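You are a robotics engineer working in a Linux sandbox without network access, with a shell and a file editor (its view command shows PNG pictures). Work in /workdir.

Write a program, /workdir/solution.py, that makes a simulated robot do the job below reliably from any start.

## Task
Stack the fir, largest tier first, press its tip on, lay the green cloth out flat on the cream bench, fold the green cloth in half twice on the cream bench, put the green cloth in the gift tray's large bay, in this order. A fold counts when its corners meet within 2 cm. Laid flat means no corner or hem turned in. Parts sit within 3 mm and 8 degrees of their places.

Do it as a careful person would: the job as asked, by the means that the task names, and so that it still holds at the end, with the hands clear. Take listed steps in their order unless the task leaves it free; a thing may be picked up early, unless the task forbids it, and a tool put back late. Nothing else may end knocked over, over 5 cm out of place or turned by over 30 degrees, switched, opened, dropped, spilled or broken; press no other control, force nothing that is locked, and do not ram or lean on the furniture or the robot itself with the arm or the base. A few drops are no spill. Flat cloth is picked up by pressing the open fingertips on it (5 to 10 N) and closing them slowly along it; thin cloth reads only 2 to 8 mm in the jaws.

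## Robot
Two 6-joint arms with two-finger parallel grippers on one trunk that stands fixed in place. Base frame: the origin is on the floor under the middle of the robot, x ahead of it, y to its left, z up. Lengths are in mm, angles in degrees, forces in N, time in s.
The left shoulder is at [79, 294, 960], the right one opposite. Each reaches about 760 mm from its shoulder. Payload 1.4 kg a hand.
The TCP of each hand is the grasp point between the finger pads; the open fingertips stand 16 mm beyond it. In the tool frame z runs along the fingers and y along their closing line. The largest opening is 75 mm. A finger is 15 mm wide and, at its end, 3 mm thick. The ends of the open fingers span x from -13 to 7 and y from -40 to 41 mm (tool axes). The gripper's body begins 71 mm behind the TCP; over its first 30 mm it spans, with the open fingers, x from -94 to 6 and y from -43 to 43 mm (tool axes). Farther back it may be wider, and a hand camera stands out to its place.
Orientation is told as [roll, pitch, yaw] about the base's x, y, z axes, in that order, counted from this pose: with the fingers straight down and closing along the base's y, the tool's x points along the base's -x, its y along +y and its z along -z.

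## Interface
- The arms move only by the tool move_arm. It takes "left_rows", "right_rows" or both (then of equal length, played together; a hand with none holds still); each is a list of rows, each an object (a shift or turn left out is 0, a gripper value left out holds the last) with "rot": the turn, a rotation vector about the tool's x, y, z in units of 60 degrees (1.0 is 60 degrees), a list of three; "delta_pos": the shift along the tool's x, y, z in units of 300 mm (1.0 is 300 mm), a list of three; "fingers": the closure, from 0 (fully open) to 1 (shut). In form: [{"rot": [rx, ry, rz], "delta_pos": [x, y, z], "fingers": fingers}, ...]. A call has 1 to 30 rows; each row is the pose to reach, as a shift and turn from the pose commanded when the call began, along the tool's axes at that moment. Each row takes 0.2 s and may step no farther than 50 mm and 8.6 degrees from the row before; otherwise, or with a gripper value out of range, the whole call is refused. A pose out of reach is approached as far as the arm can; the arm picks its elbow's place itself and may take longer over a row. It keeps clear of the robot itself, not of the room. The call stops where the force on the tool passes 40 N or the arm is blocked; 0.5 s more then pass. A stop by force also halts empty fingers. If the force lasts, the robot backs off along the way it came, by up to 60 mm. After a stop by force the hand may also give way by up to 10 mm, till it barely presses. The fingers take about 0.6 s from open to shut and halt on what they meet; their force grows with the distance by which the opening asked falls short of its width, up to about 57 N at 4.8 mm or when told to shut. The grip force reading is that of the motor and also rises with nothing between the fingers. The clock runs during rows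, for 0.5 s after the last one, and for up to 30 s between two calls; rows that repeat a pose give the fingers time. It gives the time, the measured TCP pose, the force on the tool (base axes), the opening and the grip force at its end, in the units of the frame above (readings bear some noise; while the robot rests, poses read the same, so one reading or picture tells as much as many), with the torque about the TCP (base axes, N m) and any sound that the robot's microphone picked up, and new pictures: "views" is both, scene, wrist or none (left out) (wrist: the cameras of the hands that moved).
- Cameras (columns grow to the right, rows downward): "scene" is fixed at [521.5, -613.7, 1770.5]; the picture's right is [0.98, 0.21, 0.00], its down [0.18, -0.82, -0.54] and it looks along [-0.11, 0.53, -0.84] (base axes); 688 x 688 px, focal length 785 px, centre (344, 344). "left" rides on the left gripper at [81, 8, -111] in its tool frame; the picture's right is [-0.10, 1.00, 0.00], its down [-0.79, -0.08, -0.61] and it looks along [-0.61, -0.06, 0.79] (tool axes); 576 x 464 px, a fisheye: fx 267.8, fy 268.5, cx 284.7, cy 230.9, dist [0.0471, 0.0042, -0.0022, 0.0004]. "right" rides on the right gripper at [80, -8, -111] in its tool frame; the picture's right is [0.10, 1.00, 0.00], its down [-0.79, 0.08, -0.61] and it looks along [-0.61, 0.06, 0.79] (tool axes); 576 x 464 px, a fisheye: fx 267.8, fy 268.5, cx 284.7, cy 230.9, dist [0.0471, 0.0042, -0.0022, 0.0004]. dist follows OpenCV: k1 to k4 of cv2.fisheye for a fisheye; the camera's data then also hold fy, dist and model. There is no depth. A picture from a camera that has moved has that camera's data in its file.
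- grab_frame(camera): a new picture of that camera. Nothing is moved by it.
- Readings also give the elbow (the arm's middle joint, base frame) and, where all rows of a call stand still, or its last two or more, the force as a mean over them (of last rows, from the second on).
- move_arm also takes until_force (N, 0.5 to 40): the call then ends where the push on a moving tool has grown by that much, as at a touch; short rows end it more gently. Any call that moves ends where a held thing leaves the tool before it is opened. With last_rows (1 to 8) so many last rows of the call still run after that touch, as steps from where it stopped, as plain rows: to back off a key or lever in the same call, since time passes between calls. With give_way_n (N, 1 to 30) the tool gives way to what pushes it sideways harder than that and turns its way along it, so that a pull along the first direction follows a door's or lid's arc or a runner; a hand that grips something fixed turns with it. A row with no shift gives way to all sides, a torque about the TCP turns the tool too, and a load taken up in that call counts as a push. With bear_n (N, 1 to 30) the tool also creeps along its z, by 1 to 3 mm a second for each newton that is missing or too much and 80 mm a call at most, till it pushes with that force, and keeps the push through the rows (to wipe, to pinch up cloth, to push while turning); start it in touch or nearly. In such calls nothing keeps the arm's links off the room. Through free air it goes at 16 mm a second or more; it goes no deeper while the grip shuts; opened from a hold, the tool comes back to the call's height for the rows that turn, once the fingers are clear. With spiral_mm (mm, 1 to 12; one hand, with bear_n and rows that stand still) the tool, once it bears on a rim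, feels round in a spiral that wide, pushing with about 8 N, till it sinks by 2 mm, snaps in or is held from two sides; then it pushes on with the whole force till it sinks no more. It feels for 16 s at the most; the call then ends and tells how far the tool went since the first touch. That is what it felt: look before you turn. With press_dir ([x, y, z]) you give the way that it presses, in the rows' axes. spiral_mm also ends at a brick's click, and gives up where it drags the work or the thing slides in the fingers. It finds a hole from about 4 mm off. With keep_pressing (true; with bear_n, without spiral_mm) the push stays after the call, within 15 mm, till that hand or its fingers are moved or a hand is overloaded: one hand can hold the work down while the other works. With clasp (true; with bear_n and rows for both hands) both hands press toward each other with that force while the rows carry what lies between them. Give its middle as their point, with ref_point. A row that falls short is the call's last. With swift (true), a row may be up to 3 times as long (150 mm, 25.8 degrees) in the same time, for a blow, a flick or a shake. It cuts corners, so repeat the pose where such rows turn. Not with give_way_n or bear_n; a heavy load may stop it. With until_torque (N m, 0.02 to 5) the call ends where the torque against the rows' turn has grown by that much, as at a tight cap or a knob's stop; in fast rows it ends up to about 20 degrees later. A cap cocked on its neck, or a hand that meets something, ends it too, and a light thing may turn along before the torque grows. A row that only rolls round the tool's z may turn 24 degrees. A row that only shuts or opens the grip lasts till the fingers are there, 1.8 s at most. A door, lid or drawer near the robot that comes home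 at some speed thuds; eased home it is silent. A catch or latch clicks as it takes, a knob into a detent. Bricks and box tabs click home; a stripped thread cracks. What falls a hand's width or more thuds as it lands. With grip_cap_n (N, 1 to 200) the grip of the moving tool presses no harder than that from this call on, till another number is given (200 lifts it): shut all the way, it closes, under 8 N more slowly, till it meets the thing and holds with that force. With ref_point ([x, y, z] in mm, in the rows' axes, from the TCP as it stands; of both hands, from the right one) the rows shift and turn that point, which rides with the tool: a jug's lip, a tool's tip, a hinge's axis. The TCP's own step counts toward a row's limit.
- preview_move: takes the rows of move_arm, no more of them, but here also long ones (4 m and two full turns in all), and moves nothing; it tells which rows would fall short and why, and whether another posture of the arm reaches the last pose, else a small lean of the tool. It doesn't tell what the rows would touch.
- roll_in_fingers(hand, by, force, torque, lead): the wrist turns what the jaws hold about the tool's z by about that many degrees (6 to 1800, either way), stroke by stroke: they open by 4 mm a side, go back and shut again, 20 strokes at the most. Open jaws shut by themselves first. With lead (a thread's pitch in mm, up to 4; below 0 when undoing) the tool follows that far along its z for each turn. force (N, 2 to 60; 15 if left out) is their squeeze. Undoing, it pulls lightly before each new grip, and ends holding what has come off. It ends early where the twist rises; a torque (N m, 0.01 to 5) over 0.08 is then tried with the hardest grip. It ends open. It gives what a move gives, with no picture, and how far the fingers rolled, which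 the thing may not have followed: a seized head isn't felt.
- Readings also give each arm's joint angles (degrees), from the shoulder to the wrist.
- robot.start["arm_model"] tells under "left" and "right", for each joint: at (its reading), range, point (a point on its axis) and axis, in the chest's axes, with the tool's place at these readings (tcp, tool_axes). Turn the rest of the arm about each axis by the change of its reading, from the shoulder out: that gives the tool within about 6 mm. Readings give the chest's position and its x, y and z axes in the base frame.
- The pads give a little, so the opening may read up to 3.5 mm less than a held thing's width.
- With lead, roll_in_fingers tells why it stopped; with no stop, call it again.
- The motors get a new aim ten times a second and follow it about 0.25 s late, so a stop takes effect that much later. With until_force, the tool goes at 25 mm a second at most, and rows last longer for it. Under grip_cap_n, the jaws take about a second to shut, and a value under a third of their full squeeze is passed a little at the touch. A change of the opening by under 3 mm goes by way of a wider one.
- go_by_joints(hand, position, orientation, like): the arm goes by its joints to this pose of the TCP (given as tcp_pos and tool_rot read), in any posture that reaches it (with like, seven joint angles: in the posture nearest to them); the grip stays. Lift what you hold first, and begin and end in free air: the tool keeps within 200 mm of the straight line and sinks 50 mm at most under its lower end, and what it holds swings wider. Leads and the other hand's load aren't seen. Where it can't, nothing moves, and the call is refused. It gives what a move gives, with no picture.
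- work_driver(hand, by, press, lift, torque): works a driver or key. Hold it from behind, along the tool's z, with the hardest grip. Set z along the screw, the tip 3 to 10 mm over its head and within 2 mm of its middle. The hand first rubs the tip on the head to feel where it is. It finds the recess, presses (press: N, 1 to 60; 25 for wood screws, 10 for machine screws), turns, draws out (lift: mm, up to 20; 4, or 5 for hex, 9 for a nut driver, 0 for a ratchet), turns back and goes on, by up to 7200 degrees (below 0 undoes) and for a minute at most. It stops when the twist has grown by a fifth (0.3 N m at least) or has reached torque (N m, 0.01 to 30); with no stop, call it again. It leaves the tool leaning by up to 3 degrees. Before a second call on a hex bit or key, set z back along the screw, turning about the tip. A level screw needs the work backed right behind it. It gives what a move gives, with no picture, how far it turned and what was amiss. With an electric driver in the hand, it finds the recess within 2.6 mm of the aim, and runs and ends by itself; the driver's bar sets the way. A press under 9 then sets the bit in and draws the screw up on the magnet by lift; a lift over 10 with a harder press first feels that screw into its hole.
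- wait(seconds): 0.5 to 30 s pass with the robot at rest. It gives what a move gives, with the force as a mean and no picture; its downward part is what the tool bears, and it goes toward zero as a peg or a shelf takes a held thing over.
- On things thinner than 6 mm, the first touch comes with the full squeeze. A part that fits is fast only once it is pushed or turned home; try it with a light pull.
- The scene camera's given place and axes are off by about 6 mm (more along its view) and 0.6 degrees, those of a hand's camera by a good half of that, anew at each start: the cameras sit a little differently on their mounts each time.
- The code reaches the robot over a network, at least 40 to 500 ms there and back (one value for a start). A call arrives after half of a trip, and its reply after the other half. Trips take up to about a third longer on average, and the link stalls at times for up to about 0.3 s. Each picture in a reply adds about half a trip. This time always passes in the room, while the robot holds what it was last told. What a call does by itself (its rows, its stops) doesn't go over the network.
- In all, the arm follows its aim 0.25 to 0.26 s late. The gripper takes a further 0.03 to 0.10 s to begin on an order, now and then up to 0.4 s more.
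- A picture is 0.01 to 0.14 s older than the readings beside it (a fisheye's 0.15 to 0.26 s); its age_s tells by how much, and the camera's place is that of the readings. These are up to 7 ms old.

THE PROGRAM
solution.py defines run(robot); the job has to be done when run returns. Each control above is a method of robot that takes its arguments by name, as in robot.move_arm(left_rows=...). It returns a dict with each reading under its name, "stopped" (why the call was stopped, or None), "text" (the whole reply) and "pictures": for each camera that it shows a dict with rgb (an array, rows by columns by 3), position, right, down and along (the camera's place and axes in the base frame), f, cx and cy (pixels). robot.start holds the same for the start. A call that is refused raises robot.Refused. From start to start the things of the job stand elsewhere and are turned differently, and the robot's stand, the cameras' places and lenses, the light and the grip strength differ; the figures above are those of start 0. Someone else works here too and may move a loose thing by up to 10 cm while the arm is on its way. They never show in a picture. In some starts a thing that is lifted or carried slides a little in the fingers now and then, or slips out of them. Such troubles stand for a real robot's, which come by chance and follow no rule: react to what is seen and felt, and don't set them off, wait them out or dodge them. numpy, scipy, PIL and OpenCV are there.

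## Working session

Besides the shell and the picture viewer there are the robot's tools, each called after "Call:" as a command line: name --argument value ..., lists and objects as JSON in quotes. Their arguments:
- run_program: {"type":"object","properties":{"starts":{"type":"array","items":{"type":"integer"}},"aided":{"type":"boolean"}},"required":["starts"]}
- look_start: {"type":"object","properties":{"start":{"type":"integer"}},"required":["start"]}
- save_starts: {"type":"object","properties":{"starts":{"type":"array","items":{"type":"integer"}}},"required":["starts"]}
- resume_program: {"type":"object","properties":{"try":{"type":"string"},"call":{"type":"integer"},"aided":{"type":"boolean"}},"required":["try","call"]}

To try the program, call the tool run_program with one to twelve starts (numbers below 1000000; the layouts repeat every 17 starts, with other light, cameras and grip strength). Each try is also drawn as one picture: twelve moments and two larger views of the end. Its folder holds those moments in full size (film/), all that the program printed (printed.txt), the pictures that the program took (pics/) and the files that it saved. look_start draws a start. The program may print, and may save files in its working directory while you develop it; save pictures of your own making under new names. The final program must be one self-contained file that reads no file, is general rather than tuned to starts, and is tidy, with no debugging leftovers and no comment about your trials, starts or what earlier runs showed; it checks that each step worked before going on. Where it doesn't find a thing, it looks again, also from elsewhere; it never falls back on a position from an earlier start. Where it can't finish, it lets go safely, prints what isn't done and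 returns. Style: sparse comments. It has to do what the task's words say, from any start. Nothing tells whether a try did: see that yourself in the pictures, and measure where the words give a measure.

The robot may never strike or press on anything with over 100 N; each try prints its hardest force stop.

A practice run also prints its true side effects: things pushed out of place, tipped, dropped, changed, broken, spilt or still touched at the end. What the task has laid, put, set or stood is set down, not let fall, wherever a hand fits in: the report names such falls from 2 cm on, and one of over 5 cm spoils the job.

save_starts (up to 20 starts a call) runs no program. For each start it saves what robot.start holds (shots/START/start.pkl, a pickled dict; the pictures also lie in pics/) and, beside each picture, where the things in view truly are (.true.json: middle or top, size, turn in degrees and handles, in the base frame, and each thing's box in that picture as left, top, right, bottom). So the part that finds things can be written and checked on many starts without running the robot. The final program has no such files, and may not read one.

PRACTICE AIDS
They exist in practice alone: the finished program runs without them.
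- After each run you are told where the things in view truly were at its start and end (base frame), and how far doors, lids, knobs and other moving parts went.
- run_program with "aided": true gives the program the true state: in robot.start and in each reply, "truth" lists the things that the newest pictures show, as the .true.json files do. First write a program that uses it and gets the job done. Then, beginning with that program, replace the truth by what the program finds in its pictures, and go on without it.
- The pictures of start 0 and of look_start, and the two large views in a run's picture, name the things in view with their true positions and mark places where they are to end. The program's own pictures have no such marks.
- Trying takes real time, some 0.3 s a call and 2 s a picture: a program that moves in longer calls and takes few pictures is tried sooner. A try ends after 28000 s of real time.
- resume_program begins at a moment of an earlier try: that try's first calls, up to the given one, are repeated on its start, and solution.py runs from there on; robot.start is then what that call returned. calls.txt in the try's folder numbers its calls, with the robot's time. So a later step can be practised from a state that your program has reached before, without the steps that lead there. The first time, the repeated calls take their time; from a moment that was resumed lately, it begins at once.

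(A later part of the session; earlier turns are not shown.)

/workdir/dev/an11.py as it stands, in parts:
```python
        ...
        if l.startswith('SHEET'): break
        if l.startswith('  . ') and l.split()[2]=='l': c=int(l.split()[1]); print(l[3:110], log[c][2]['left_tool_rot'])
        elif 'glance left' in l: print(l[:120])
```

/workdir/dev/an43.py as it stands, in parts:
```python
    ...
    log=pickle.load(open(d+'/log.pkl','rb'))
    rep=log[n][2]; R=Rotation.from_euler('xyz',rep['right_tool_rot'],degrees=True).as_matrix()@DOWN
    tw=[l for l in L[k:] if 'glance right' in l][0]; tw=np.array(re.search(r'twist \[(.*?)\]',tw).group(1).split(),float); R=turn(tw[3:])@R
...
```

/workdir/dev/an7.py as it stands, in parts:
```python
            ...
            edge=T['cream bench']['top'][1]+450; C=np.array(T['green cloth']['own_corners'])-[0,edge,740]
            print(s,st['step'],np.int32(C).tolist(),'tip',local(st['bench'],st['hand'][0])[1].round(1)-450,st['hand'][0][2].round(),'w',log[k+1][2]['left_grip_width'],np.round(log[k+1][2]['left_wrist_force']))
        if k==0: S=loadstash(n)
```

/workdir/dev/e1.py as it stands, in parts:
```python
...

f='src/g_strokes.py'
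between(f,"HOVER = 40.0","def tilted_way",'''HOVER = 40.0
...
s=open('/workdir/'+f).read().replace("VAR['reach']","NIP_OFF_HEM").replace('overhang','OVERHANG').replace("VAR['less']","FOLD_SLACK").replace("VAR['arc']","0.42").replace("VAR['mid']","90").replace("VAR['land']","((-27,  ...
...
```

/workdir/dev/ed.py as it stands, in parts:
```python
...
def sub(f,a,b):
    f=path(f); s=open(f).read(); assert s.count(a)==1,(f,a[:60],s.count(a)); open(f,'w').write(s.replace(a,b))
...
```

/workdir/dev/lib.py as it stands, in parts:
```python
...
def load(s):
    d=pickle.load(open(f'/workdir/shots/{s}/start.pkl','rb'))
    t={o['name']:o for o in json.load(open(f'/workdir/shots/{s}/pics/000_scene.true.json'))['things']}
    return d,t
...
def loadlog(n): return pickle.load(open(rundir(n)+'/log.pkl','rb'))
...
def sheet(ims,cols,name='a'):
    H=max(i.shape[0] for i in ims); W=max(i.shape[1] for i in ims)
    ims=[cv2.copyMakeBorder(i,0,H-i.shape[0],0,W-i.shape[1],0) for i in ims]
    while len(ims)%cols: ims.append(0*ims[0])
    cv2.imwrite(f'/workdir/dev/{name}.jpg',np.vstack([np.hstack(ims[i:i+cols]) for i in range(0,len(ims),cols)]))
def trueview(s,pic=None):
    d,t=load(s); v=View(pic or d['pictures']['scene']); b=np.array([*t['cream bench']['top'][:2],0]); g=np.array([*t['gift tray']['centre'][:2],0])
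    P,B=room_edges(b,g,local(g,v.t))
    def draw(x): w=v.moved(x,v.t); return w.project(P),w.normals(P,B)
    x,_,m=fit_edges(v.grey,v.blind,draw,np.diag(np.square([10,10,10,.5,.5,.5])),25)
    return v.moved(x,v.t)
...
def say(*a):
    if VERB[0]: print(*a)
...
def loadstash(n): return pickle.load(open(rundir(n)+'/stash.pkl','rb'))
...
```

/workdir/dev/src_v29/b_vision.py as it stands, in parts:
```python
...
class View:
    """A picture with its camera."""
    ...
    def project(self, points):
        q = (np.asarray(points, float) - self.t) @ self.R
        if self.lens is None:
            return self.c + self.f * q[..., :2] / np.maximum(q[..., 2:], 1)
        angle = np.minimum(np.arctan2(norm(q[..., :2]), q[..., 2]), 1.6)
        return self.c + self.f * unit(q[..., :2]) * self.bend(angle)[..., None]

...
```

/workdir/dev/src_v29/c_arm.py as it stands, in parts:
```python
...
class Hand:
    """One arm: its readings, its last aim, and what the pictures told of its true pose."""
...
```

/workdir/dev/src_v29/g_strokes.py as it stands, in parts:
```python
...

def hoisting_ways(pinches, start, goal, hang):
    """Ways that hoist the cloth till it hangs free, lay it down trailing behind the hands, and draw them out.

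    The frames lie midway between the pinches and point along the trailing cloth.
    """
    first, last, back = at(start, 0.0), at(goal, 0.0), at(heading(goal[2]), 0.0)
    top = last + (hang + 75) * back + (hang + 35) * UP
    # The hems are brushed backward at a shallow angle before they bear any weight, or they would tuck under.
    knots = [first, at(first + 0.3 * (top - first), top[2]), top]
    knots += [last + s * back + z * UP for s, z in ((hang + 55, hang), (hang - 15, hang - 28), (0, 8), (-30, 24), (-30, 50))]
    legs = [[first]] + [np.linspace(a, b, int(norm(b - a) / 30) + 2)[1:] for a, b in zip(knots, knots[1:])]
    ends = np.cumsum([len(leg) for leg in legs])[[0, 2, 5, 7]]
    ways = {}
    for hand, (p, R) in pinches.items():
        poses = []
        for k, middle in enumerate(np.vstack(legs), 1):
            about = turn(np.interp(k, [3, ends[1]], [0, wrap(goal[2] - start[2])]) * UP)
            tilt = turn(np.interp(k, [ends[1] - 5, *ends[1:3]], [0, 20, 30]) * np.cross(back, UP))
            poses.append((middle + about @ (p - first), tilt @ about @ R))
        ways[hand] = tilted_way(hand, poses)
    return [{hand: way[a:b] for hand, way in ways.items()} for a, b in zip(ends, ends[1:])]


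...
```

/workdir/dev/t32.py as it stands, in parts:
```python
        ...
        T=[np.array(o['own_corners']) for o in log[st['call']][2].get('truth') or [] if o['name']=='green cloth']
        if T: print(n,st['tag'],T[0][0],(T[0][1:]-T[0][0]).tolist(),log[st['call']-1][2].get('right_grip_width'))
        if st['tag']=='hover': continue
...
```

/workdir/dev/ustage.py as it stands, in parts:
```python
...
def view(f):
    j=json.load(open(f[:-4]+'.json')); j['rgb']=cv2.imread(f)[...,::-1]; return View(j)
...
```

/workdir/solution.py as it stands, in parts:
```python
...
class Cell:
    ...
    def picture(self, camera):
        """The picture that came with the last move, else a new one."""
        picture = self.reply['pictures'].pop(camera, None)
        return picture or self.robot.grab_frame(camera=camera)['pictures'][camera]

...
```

View /workdir/dev/a.jpg

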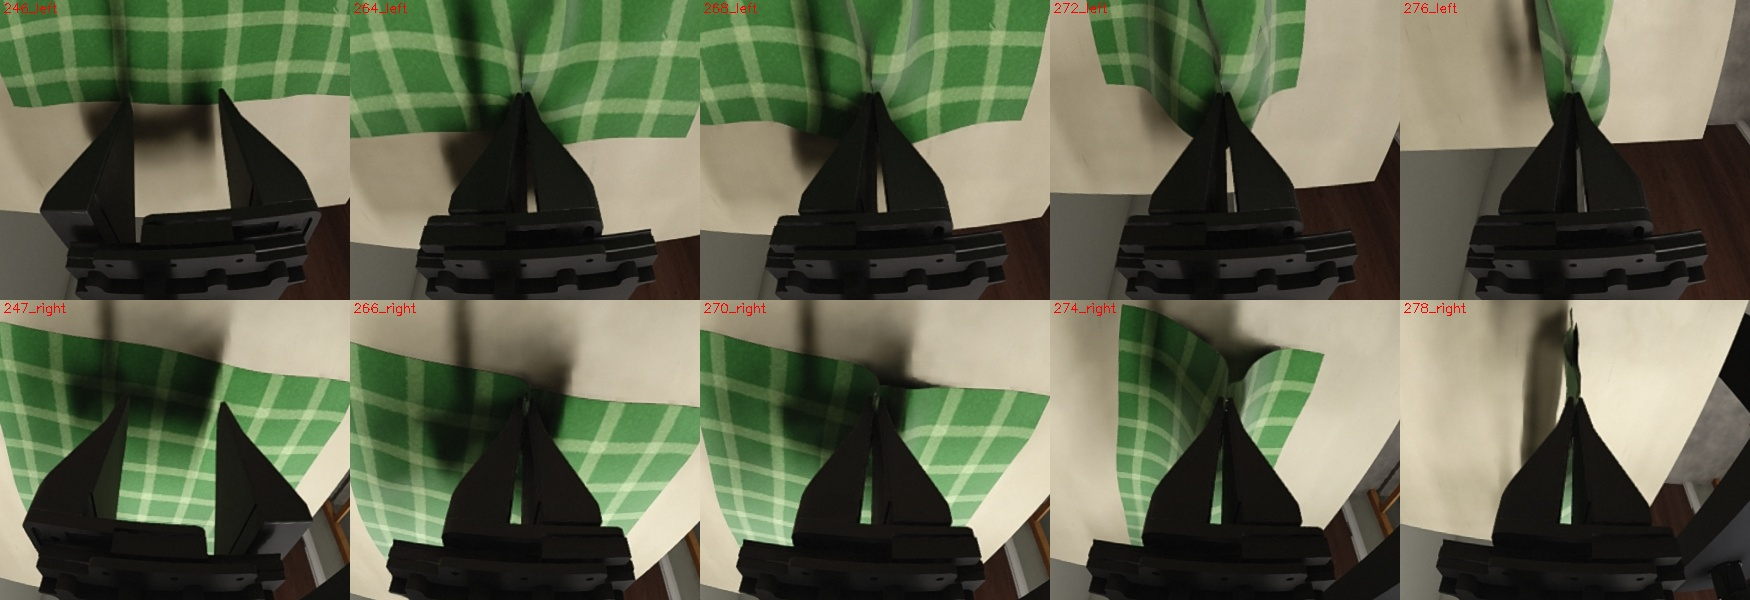

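```bash
cd /workdir/dev; for r in 41 46 53 54 55 58 70; do python3 rep.py $r 900 | sed -n "s/^\([0-9]*\) .*|f \(.*\)|g.*/$r:\1 \2/p"; done > f0.txt; python3 - <<'E'
import re
for l in open('f0.txt'):
    w=re.findall(r'w([\d.-]+)/([\d.-]+)',l); e=re.findall(r'\[(\d+),(\d+)\]',l)
    if w and e and (max(map(int,e[-1]))>11 or min(map(float,w[-1]))<1.7): print(l.strip()[:120])
for l in open('f1.txt'):
    w=re.findall(r'w([\d.-]+)/([\d.-]+)',l)
    if min(map(float,w[-1]))<1.7: print(l.strip()[:120])
E
grep "54:108" f0.txt
cat > an44.py <<'E'
from lib import *
ims=[]
for n in sys.argv[1:]:
    log,S=loadlog(n),loadstash(n)
    st=[s for s in S if s['tag']=='shut'][-1]; im=np.ascontiguousarray(np.asarray(log[st['call']][2]['pictures']['left']['rgb'])[40:330,160:410,::-1])
    cv2.putText(im,n+' w%.1f'%log[st['call']-1][2]['left_grip_width'],(3,12),0,.45,(0,0,255),1); ims.append(im)
im=cv2.imread('/workdir/runs/076_start300/pics/264_left.png')[40:330,160:410]; ims.append(im)
sheet(ims,6)
E
python3 an44.py 69:244 69:246 69:247 69:248 74:297 74:313 74:279 69:245 63:185 54:108 58:96
```

```text
41:68 w1.7/1.7 [8,12] chk-1+1,4
41:77 w2.0/2.0 [6,14] chk+0+4,3
53:93 w2.0/2.0 [4,16] chk-5+4,5
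53:95 w1.9/1.9 [3,14] chk-2+2,3
53:96 w1.8/1.9 [7,16] chk-2+1,8
54:108 w1.8/2.0 [6,22] chk-7+1,6
55:117 w2.0/2.0 [9,14] chk+1+3,7
55:119 w1.9/1.9 [12,12] chk+1+5,8
55:123 w1.7/2.0 [12,12] chk-2+2,9
55:125 w1.8/1.8 [11,13] chk-10+4,5
58:96 w1.8/1.9 [32,16] chk-2+1,4
58:117 w2.0/2.0 [1,12] chk+0+1,4
70:257 w1.9/1.6 [5,2] chk+1+5,12
63:185 S [0.95] w1.3/2.0 [3,4] chk-1-1,3
64:194 S [0.83] |d S [0.79] S [0.85] [0.98 z24] stretch21 False |d S [0.86] [0.99 z14] stretch11 True [1.0 z5] w1.8/1.6 
67:223 w1.6/1.9 [0,2] chk-2+3,4
69:251 w2.0/1.6 [3,6] chk+0+4,3
54:108 w1.8/2.0 [6,22] chk-7+1,6 Traceback (most recent call last):
  File "/workdir/dev/an44.py", line 5, in <module>
    st=[s for s in S if s['tag']=='shut'][-1]; im=np.ascontiguousarray(np.asarray(log[st['call']][2]['pictures']['left']['rgb'])[40:330,160:410,::-1])
                                                                                  ~~~~~~~~~~~~~~~~~~~~~~~~~~~~~~^^^^^^^^
KeyError: 'left'
```

View /workdir/dev/a.jpg

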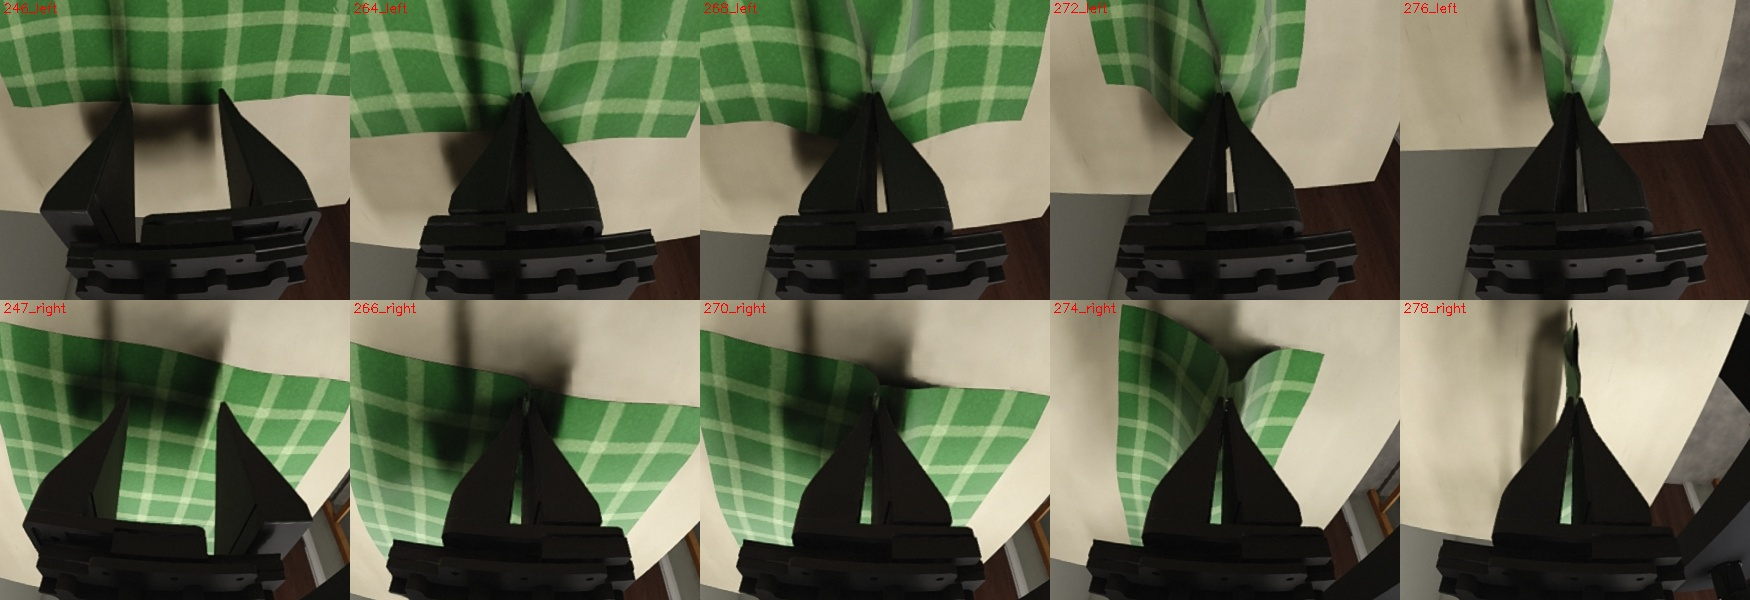

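```bash
cd /workdir/dev; sed -i "s/=='shut'\]\[-1\]/=='shut'][0]/" an44.py; python3 an44.py 69:244 69:246 69:247 69:248 74:297 74:313 74:279 67:223 63:185 54:108 58:96
```

```text
Traceback (most recent call last):
  File "/workdir/dev/an44.py", line 6, in <module>
    cv2.putText(im,n+' w%.1f'%log[st['call']-1][2]['left_grip_width'],(3,12),0,.45,(0,0,255),1); ims.append(im)
                              ~~~~~~~~~~~~~~~~~~~~^^^^^^^^^^^^^^^^^^^
KeyError: 'left_grip_width'
```

View /workdir/dev/a.jpg

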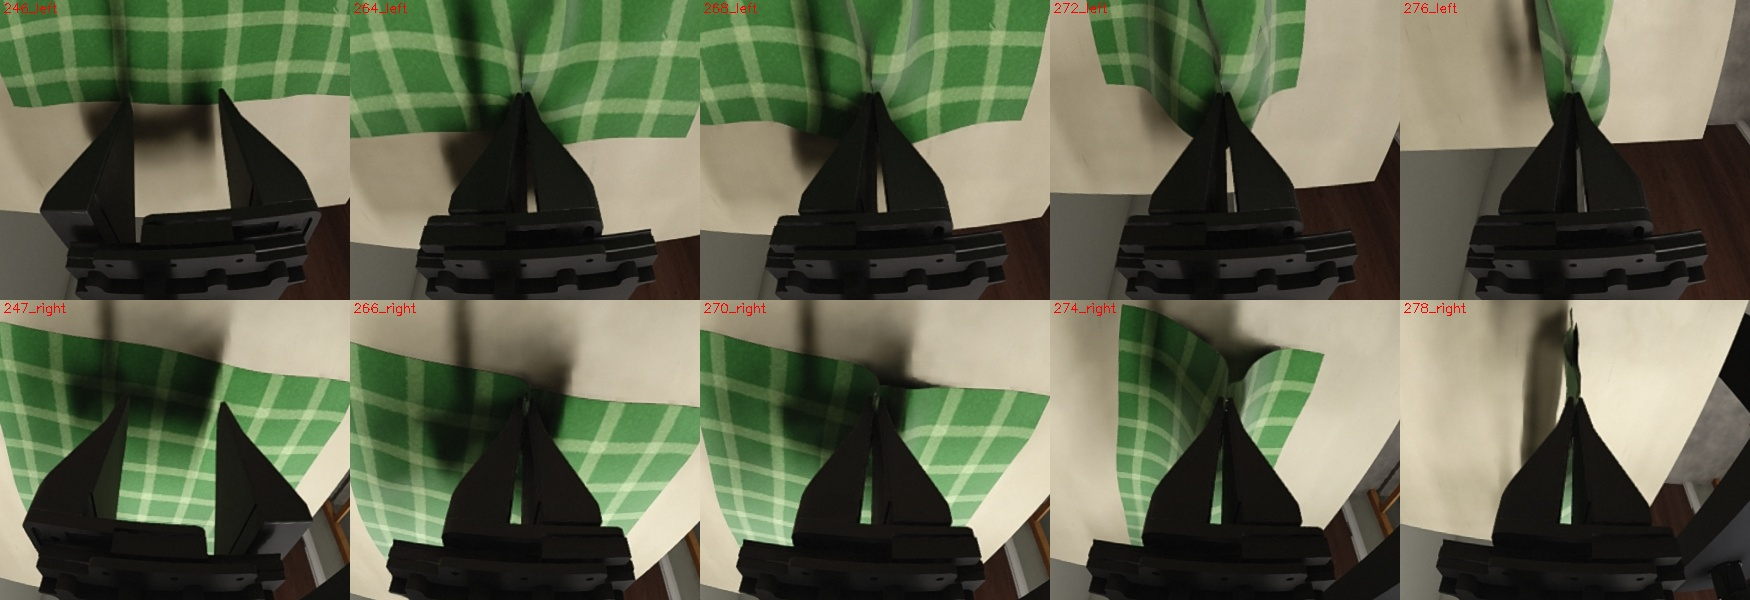

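```bash
cd /workdir/dev; cat > an44.py <<'E'
from lib import *
ims=[]
for n in sys.argv[1:]:
    log=loadlog(n)
    k=[i for i,e in enumerate(log) if e[0]=='grab_frame' and 'left' in e[2]['pictures'] and 0.6<[x for x in log[:i] if 'left_grip_width' in x[2]][-1][2]['right_grip_width']<4][0]
    im=np.ascontiguousarray(np.asarray(log[k][2]['pictures']['left']['rgb'])[40:330,160:410,::-1])
    cv2.putText(im,n,(3,12),0,.45,(0,0,255),1); ims.append(im)
im=cv2.imread('/workdir/runs/076_start300/pics/264_left.png')[40:330,160:410]; ims.append(im)
sheet(ims,6); print('ok')
E
python3 an44.py 69:244 69:246 69:247 69:248 74:297 74:313 74:279 67:223 63:185 54:108 58:96
```

```text
ok
```

View /workdir/dev/a.jpg

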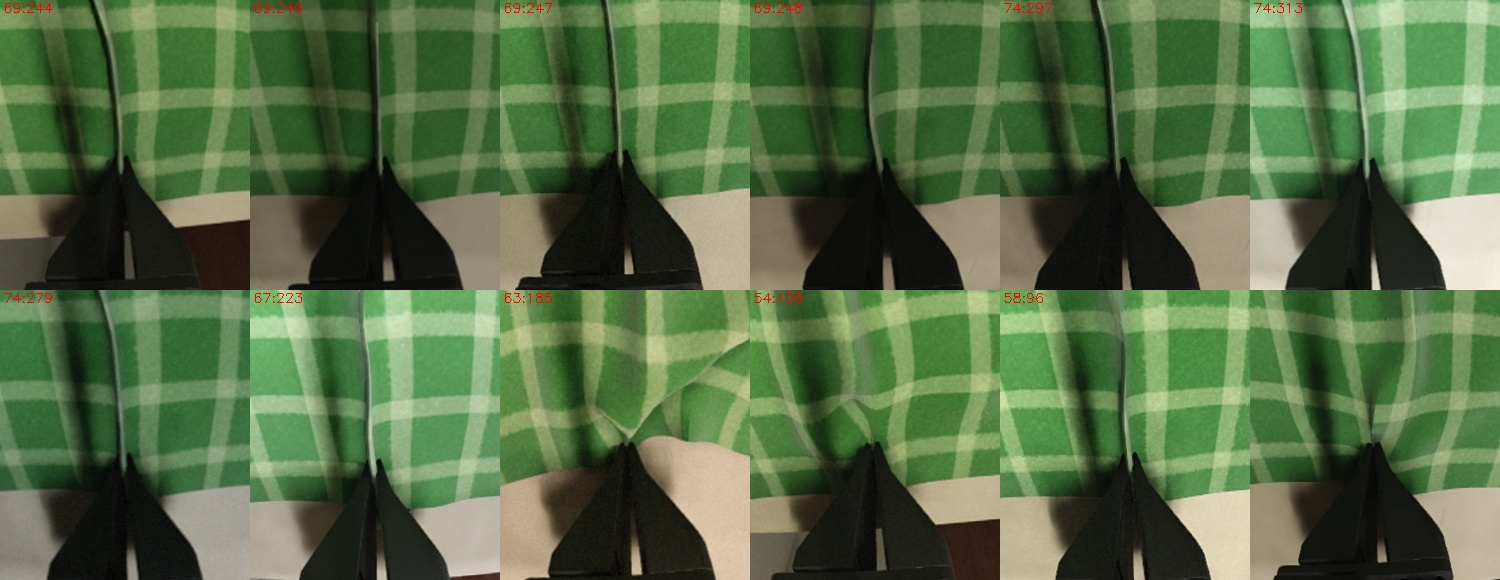

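```bash
cd /workdir/dev; cat > an45.py <<'E'
from lib import *
import os
out={}
for r in (54,55,58,59,60,63,64,65,66,67,68,69,70,71,74):
  for d in sorted(glob.glob(f'/workdir/runs/{r:03d}_start*')):
    try: log=pickle.load(open(d+'/log.pkl','rb'))
    except Exception: continue
    last=None
    for e in log:
        if not isinstance(e[2],dict): continue
        if 'left_grip_width' in e[2]: last=e[2]
        elif e[0]=='grab_frame' and 'left' in e[2]['pictures'] and 0.6<last['right_grip_width']<4 and last['left_grip_width']<4:
            out[f"{r}:{d.split('start')[-1]}"]=e[2]['pictures']['left'],{k:v for k,v in last.items() if k.startswith(('left','right'))}; break
j=json.load(open('/workdir/runs/076_start300/pics/264_left.json')); j['rgb']=cv2.imread('/workdir/runs/076_start300/pics/264_left.png')[...,::-1]
out['75:300']=j,{'left_tcp_pos': [415.8, 275.1, 759.1], 'left_tool_rot': [-5.3, -0.2, 90.8], 'left_wrist_force': [-0.3, -0.7, 9.1], 'left_ft_torque': [0.02, 0.06, 0.0], 'left_grip_width': 1.5,'right_tool_rot':[-1,-3.6,93.2]}
pickle.dump(out,open('shut.pkl','wb')); print(len(out))
E
time python3 an45.py; cat > an46.py <<'E'
from lib import *
D=pickle.load(open('shut.pkl','rb')); rows=[]
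F={l.split()[0]:' '.join(l.split()[-2:]) for f in('f0.txt','f1.txt') for l in open(f)}
for n,(pic,rep) in D.items():
    v=View(pic); h=Hand('left',rep); p,R=h.reading; u,w=np.int32(v.project(p+R@[5,0,0]))
    g=np.log(cv2.blur(v.grey,(1,7))+10); sharp=np.abs(cv2.Sobel(g,-1,1,0))[w-110:w-15,u-70:u+71]
    mid=np.median(sharp[:,50:91].max(1)); side=np.median(np.maximum(sharp[:,:45].max(1),sharp[:,96:].max(1)))
    hem=[np.argmax(cv2.morphologyEx(np.uint8(v.green>.05),cv2.MORPH_CLOSE,np.ones((21,21)))[w-20:,u+k]==0)-20 for k in(-75,75)]
    rows.append((mid/side,n,mid,np.mean(hem),rep['left_tool_rot'],rep['right_tool_rot'][2],h.width,u,w))
rows.sort()
for r in rows[:16]: print('%.2f'%r[0],r[1],'%.2f'%r[2],*r[3:],F.get(r[1]))
print(np.percentile([r[0] for r in rows],[10,25,50,90]),np.percentile([r[3] for r in rows],[0,5,25,50,75,95,100]),'flipped',sum(r[4][2]<0 for r in rows),sum(r[5]<0 for r in rows),sum(r[5]>0>r[4][2] for r in rows))
ims=[]
for r in rows[:24]:
    im=np.ascontiguousarray(np.asarray(D[r[1]][0]['rgb'])[70:270,195:375,::-1]); cv2.putText(im,'%s %.2f'%(r[1],r[0]),(3,12),0,.45,(0,0,255),1); ims.append(im)
sheet(ims,8)
E
python3 an46.py
```

```text
165
0.24 70:256 0.50 31.0 [0.6, 1.4, 93.6] 93.0 2.0 281 199 [3,4] chk+0+4,4
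0.27 54:109 0.32 40.0 [0.9, 2.2, 89.8] 86.2 1.8 282 200 [5,9] chk+0+5,4
0.50 69:255 0.62 27.5 [1.6, 2.1, 94.7] 99.5 1.8 286 199 [3,3] chk+0+1,4
0.58 63:185 0.74 7.5 [-0.2, -2.2, 91.3] 94.8 1.3 285 200 [3,4] chk-1-1,3
0.62 54:108 0.60 38.5 [-0.2, 0.0, 90.7] 93.3 1.8 281 199 [6,22] chk-7+1,6
0.65 64:194 0.92 36.5 [0.2, 2.2, 97.9] 94.4 1.8 282 202 [5,6] chk-2+1,3
0.71 54:100 1.00 44.0 [-0.4, -2.2, 89.8] 92.9 1.9 281 199 [8,8] chk+0+2,4
0.80 70:263 0.86 30.0 [-3.8, 0.0, 92.0] 91.4 1.8 283 197 [6,4] chk+0+3,4
0.86 55:121 1.02 40.0 [-0.5, -0.5, 92.5] 85.7 1.9 286 200 [9,10] chk+0+3,9
0.87 55:119 0.96 44.5 [1.8, 2.0, 92.2] 97.3 1.9 285 200 [12,12] chk+1+5,8
0.88 54:104 0.78 46.0 [-0.4, 0.0, 88.7] 81.3 1.7 283 201 [5,11] chk-3+1,5
1.03 65:202 1.27 44.0 [-0.9, -1.7, 94.1] 97.5 1.8 285 197 [1,7] chk-1+4,4
1.03 75:300 1.09 36.0 [-5.3, -0.2, 90.8] 93.2 1.5 281 200 None
1.12 54:105 1.26 33.5 [1.5, -0.2, 91.9] 89.0 1.9 285 200 [2,6] chk+1+0,4
1.13 55:126 1.37 47.0 [0.6, 2.1, 93.0] 89.0 1.7 282 197 [6,7] chk-6+1,4
1.15 59:96 1.28 48.0 [-6.1, -0.7, 93.0] 95.9 1.8 285 199 [4,4] chk+0+3,4
[1.2 1.8 2.5 3.4] [ 7.5 28.4 36.  39.  43.  47.5 54.5] flipped 0 0 0
real	0m13.668s
user	0m6.361s
sys	0m3.836s
```

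View /workdir/dev/a.jpg

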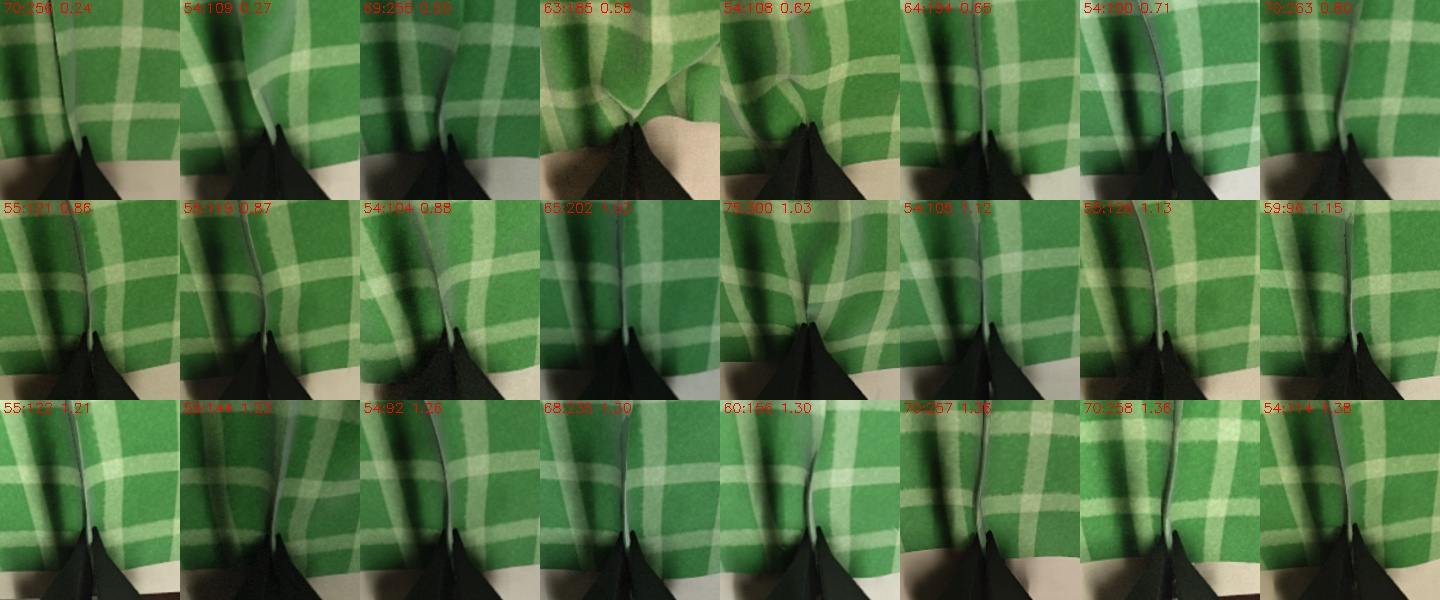

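```bash
cd /workdir/dev; cat > an47.py <<'E'
from lib import *
D=pickle.load(open('shut.pkl','rb')); rows=[]
def notch(view, pixel):
    u, v = np.int32(pixel)
    patch = view.rgb[v - 12:v + 32, u - 12:u + 13, 1]
    finger, cloth = np.median(patch[-8:]), np.median(patch[:8])
    tops = (patch < finger + 0.3 * (cloth - finger)).argmax(0)
    tops[tops == 0] = len(patch)
    return (tops - np.maximum(np.minimum.accumulate(tops), np.minimum.accumulate(tops[::-1])[::-1])).max(), tops
def cover(view, pixel):
    u, v = np.int32(pixel)
    patch = view.rgb[v - 12:v + 36, u - 20:u + 21, 1]
    finger, cloth = np.median(patch[-6:, 10:-10]), np.median(patch[:6])
    _, labels = cv2.connectedComponents(np.uint8(patch < finger + 0.3 * (cloth - finger)))
    rows = np.nonzero(np.isin(labels, labels[-1]) & (labels > 0))[0]
    return (rows < rows.min() + 12).sum() / 12
for n,(pic,rep) in D.items():
    v=View(pic); h=Hand('left',rep); p,R=h.reading; px=v.project(p+R@[5,0,0])
    rows.append((-cover(v,px),n,notch(v,px)[0]))
rows.sort()
print([(round(-r[0],1),r[1],int(r[2])) for r in rows[:14]]); print(np.percentile([-r[0] for r in rows],[0,10,50,90])); print(sorted((int(r[2]),r[1]) for r in rows)[:14])
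ims=[]
for r in rows[:20]:
    im=cv2.resize(np.ascontiguousarray(np.asarray(D[r[1]][0]['rgb'])[180:240,258:308,::-1]),None,fx=3,fy=3,interpolation=0); cv2.putText(im,'%s %.1f'%(r[1],-r[0]),(3,12),0,.45,(0,0,255),1); ims.append(im)
sheet(ims,10)
E
python3 an47.py
```

```text
[(np.float64(18.7), '75:300', 3), (np.float64(18.4), '54:108', 4), (np.float64(17.7), '63:185', 4), (np.float64(15.5), '63:186', 40), (np.float64(14.3), '71:268', 23), (np.float64(14.2), '68:240', 22), (np.float64(13.9), '58:117', 23), (np.float64(13.8), '69:247', 25), (np.float64(13.7), '69:245', 21), (np.float64(13.4), '71:266', 19), (np.float64(13.4), '71:272', 25), (np.float64(13.3), '58:96', 21), (np.float64(13.3), '67:223', 21), (np.float64(13.2), '64:194', 20)]
[ 1.1  2.5  5.1 13. ]
[(0, '60:146'), (1, '64:188'), (1, '67:222'), (3, '55:117'), (3, '75:300'), (4, '54:108'), (4, '54:110'), (4, '63:185'), (4, '64:195'), (4, '68:243'), (5, '55:125'), (9, '68:237'), (11, '70:256'), (14, '69:255')]
```

View /workdir/dev/a.jpg

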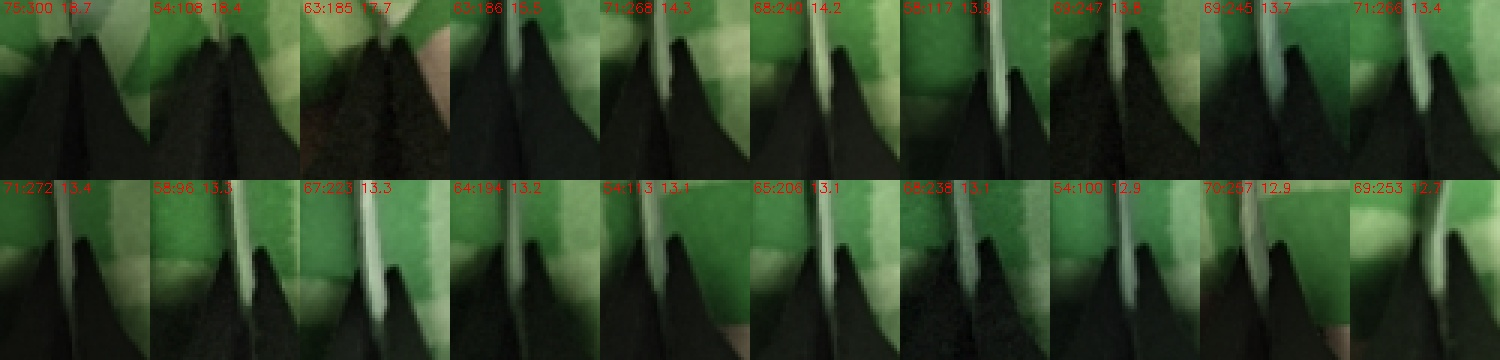

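```bash
cd /workdir/dev; python3 - <<'E'
from ed import *
sub('g_strokes','''def hoisting_ways(''','''def shows_ridge(view, p, R):
    """Whether a hand's view has cloth standing up between its dark, shut fingertips."""
    u, v = np.int32(view.project(p + 5 * R[:, 0]))
    patch = view.rgb[v - 12:v + 36, u - 18:u + 19, 1]
    finger, cloth = np.median(patch[-6:]), np.median(patch[:6])
    beside = cv2.morphologyEx(patch, cv2.MORPH_OPEN, np.ones((1, 13)))
    between = (beside < finger + 0.2 * (cloth - finger)) & (patch - beside > 0.25 * (cloth - finger))
    say('NOTE', 'ridge%d' % between[:, 7:-7].any(1).sum())  #dev
    return between[:, 7:-7].any(1).sum() > 10


def hoisting_ways(''')
E
cat > an48.py <<'E'
from lib import *
import lib
D=pickle.load(open('shut.pkl','rb')); rows=[]
for n,(pic,rep) in D.items():
    lib.say=lambda *a: rows.append((int(a[1][5:]),n))
    shows_ridge(View(pic),*Hand('left',rep).reading)
print(sorted(rows)[:14],sorted(rows)[80])
E
python3 an48.py; grep -n "def pinch" -A27 ../src/h_cloth.py | cut -c1-170; grep -n "def fold_hanging" -A26 ../src/h_cloth.py | grep -n "force\|dev" | cut -c1-150
```

```text
[(0, '64:188'), (3, '75:300'), (4, '63:185'), (5, '54:108'), (16, '66:219'), (17, '65:199'), (17, '65:200'), (17, '67:230'), (17, '69:255'), (17, '70:256'), (18, '54:109'), (18, '58:127'), (18, '59:136'), (18, '63:176')] (21, '68:239')
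429:    def pinch(self, poses, force):
430-        """Gather a ridge of cloth in each hand."""
431-        if not self.approach({hand: (*pose, PINCH_GAP) for hand, pose in poses.items()}):
432-            return False
433-        aims = self.cell.press(poses, force)
434-        # Unless both fingertips bear alike, one drags the cloth along and the ridge forms off the middle.
435-        for _ in range(5):
436-            torques = {hand: hand.torque @ R[:, 0] for hand, (_, R) in aims.items()}
437-            say('   torques', np.array(list(torques.values())) * 100)  #dev
438-            if max(map(abs, torques.values())) < 0.08:
439-                break
440-            aims = {hand: (p, R @ turn([2.5 * torques[hand], 0, 0])) for hand, (p, R) in aims.items()}
441-            self.cell.follow({hand: [hand.pushing(*pose, force)] for hand, pose in aims.items()}, rest=2)
442-        # The hands draw apart a little, so that the ridge between them forms taut and straight.
443-        middle = np.mean([p for p, _ in poses.values()], 0)
444-        self.proceed({hand: [(*hand.pushing(p + 3 * t * unit(p - middle), R, force), (1 - t) * PINCH_GAP) for t in np.arange(1, 9) / 8]
445-                      for hand, (p, R) in aims.items()}, rest=1)
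446-        say('PINCH', [hand.width for hand in poses])  #dev
447-        if all(hand.width > HELD_WIDTH for hand in poses):
448-            return True
449-        self.proceed({hand: [(p + 5 * UP, R), (p + 5 * UP, R, 25)] for hand, (p, R) in poses.items()}, rest=1)
450-        self.leave(poses)
451-        return False
452-
453-    def proceed(self, ways, **options):
454-        """Follow some ways, going on after a stop or two. Tells whether the hands got to their ends."""
455-        for _ in range(3):
456-            if self.cell.follow(ways, **options):
3:197-        force = 9
13:207-            elif self.pinch(plan[0], force):
19:213-                force = min(force + 1, 13)
27:221-        say('NOTE', 'chk%+d%+d,%d' % (*(self.sheet.measured - self.size), self.sheet.flap()[0]))  #dev
```

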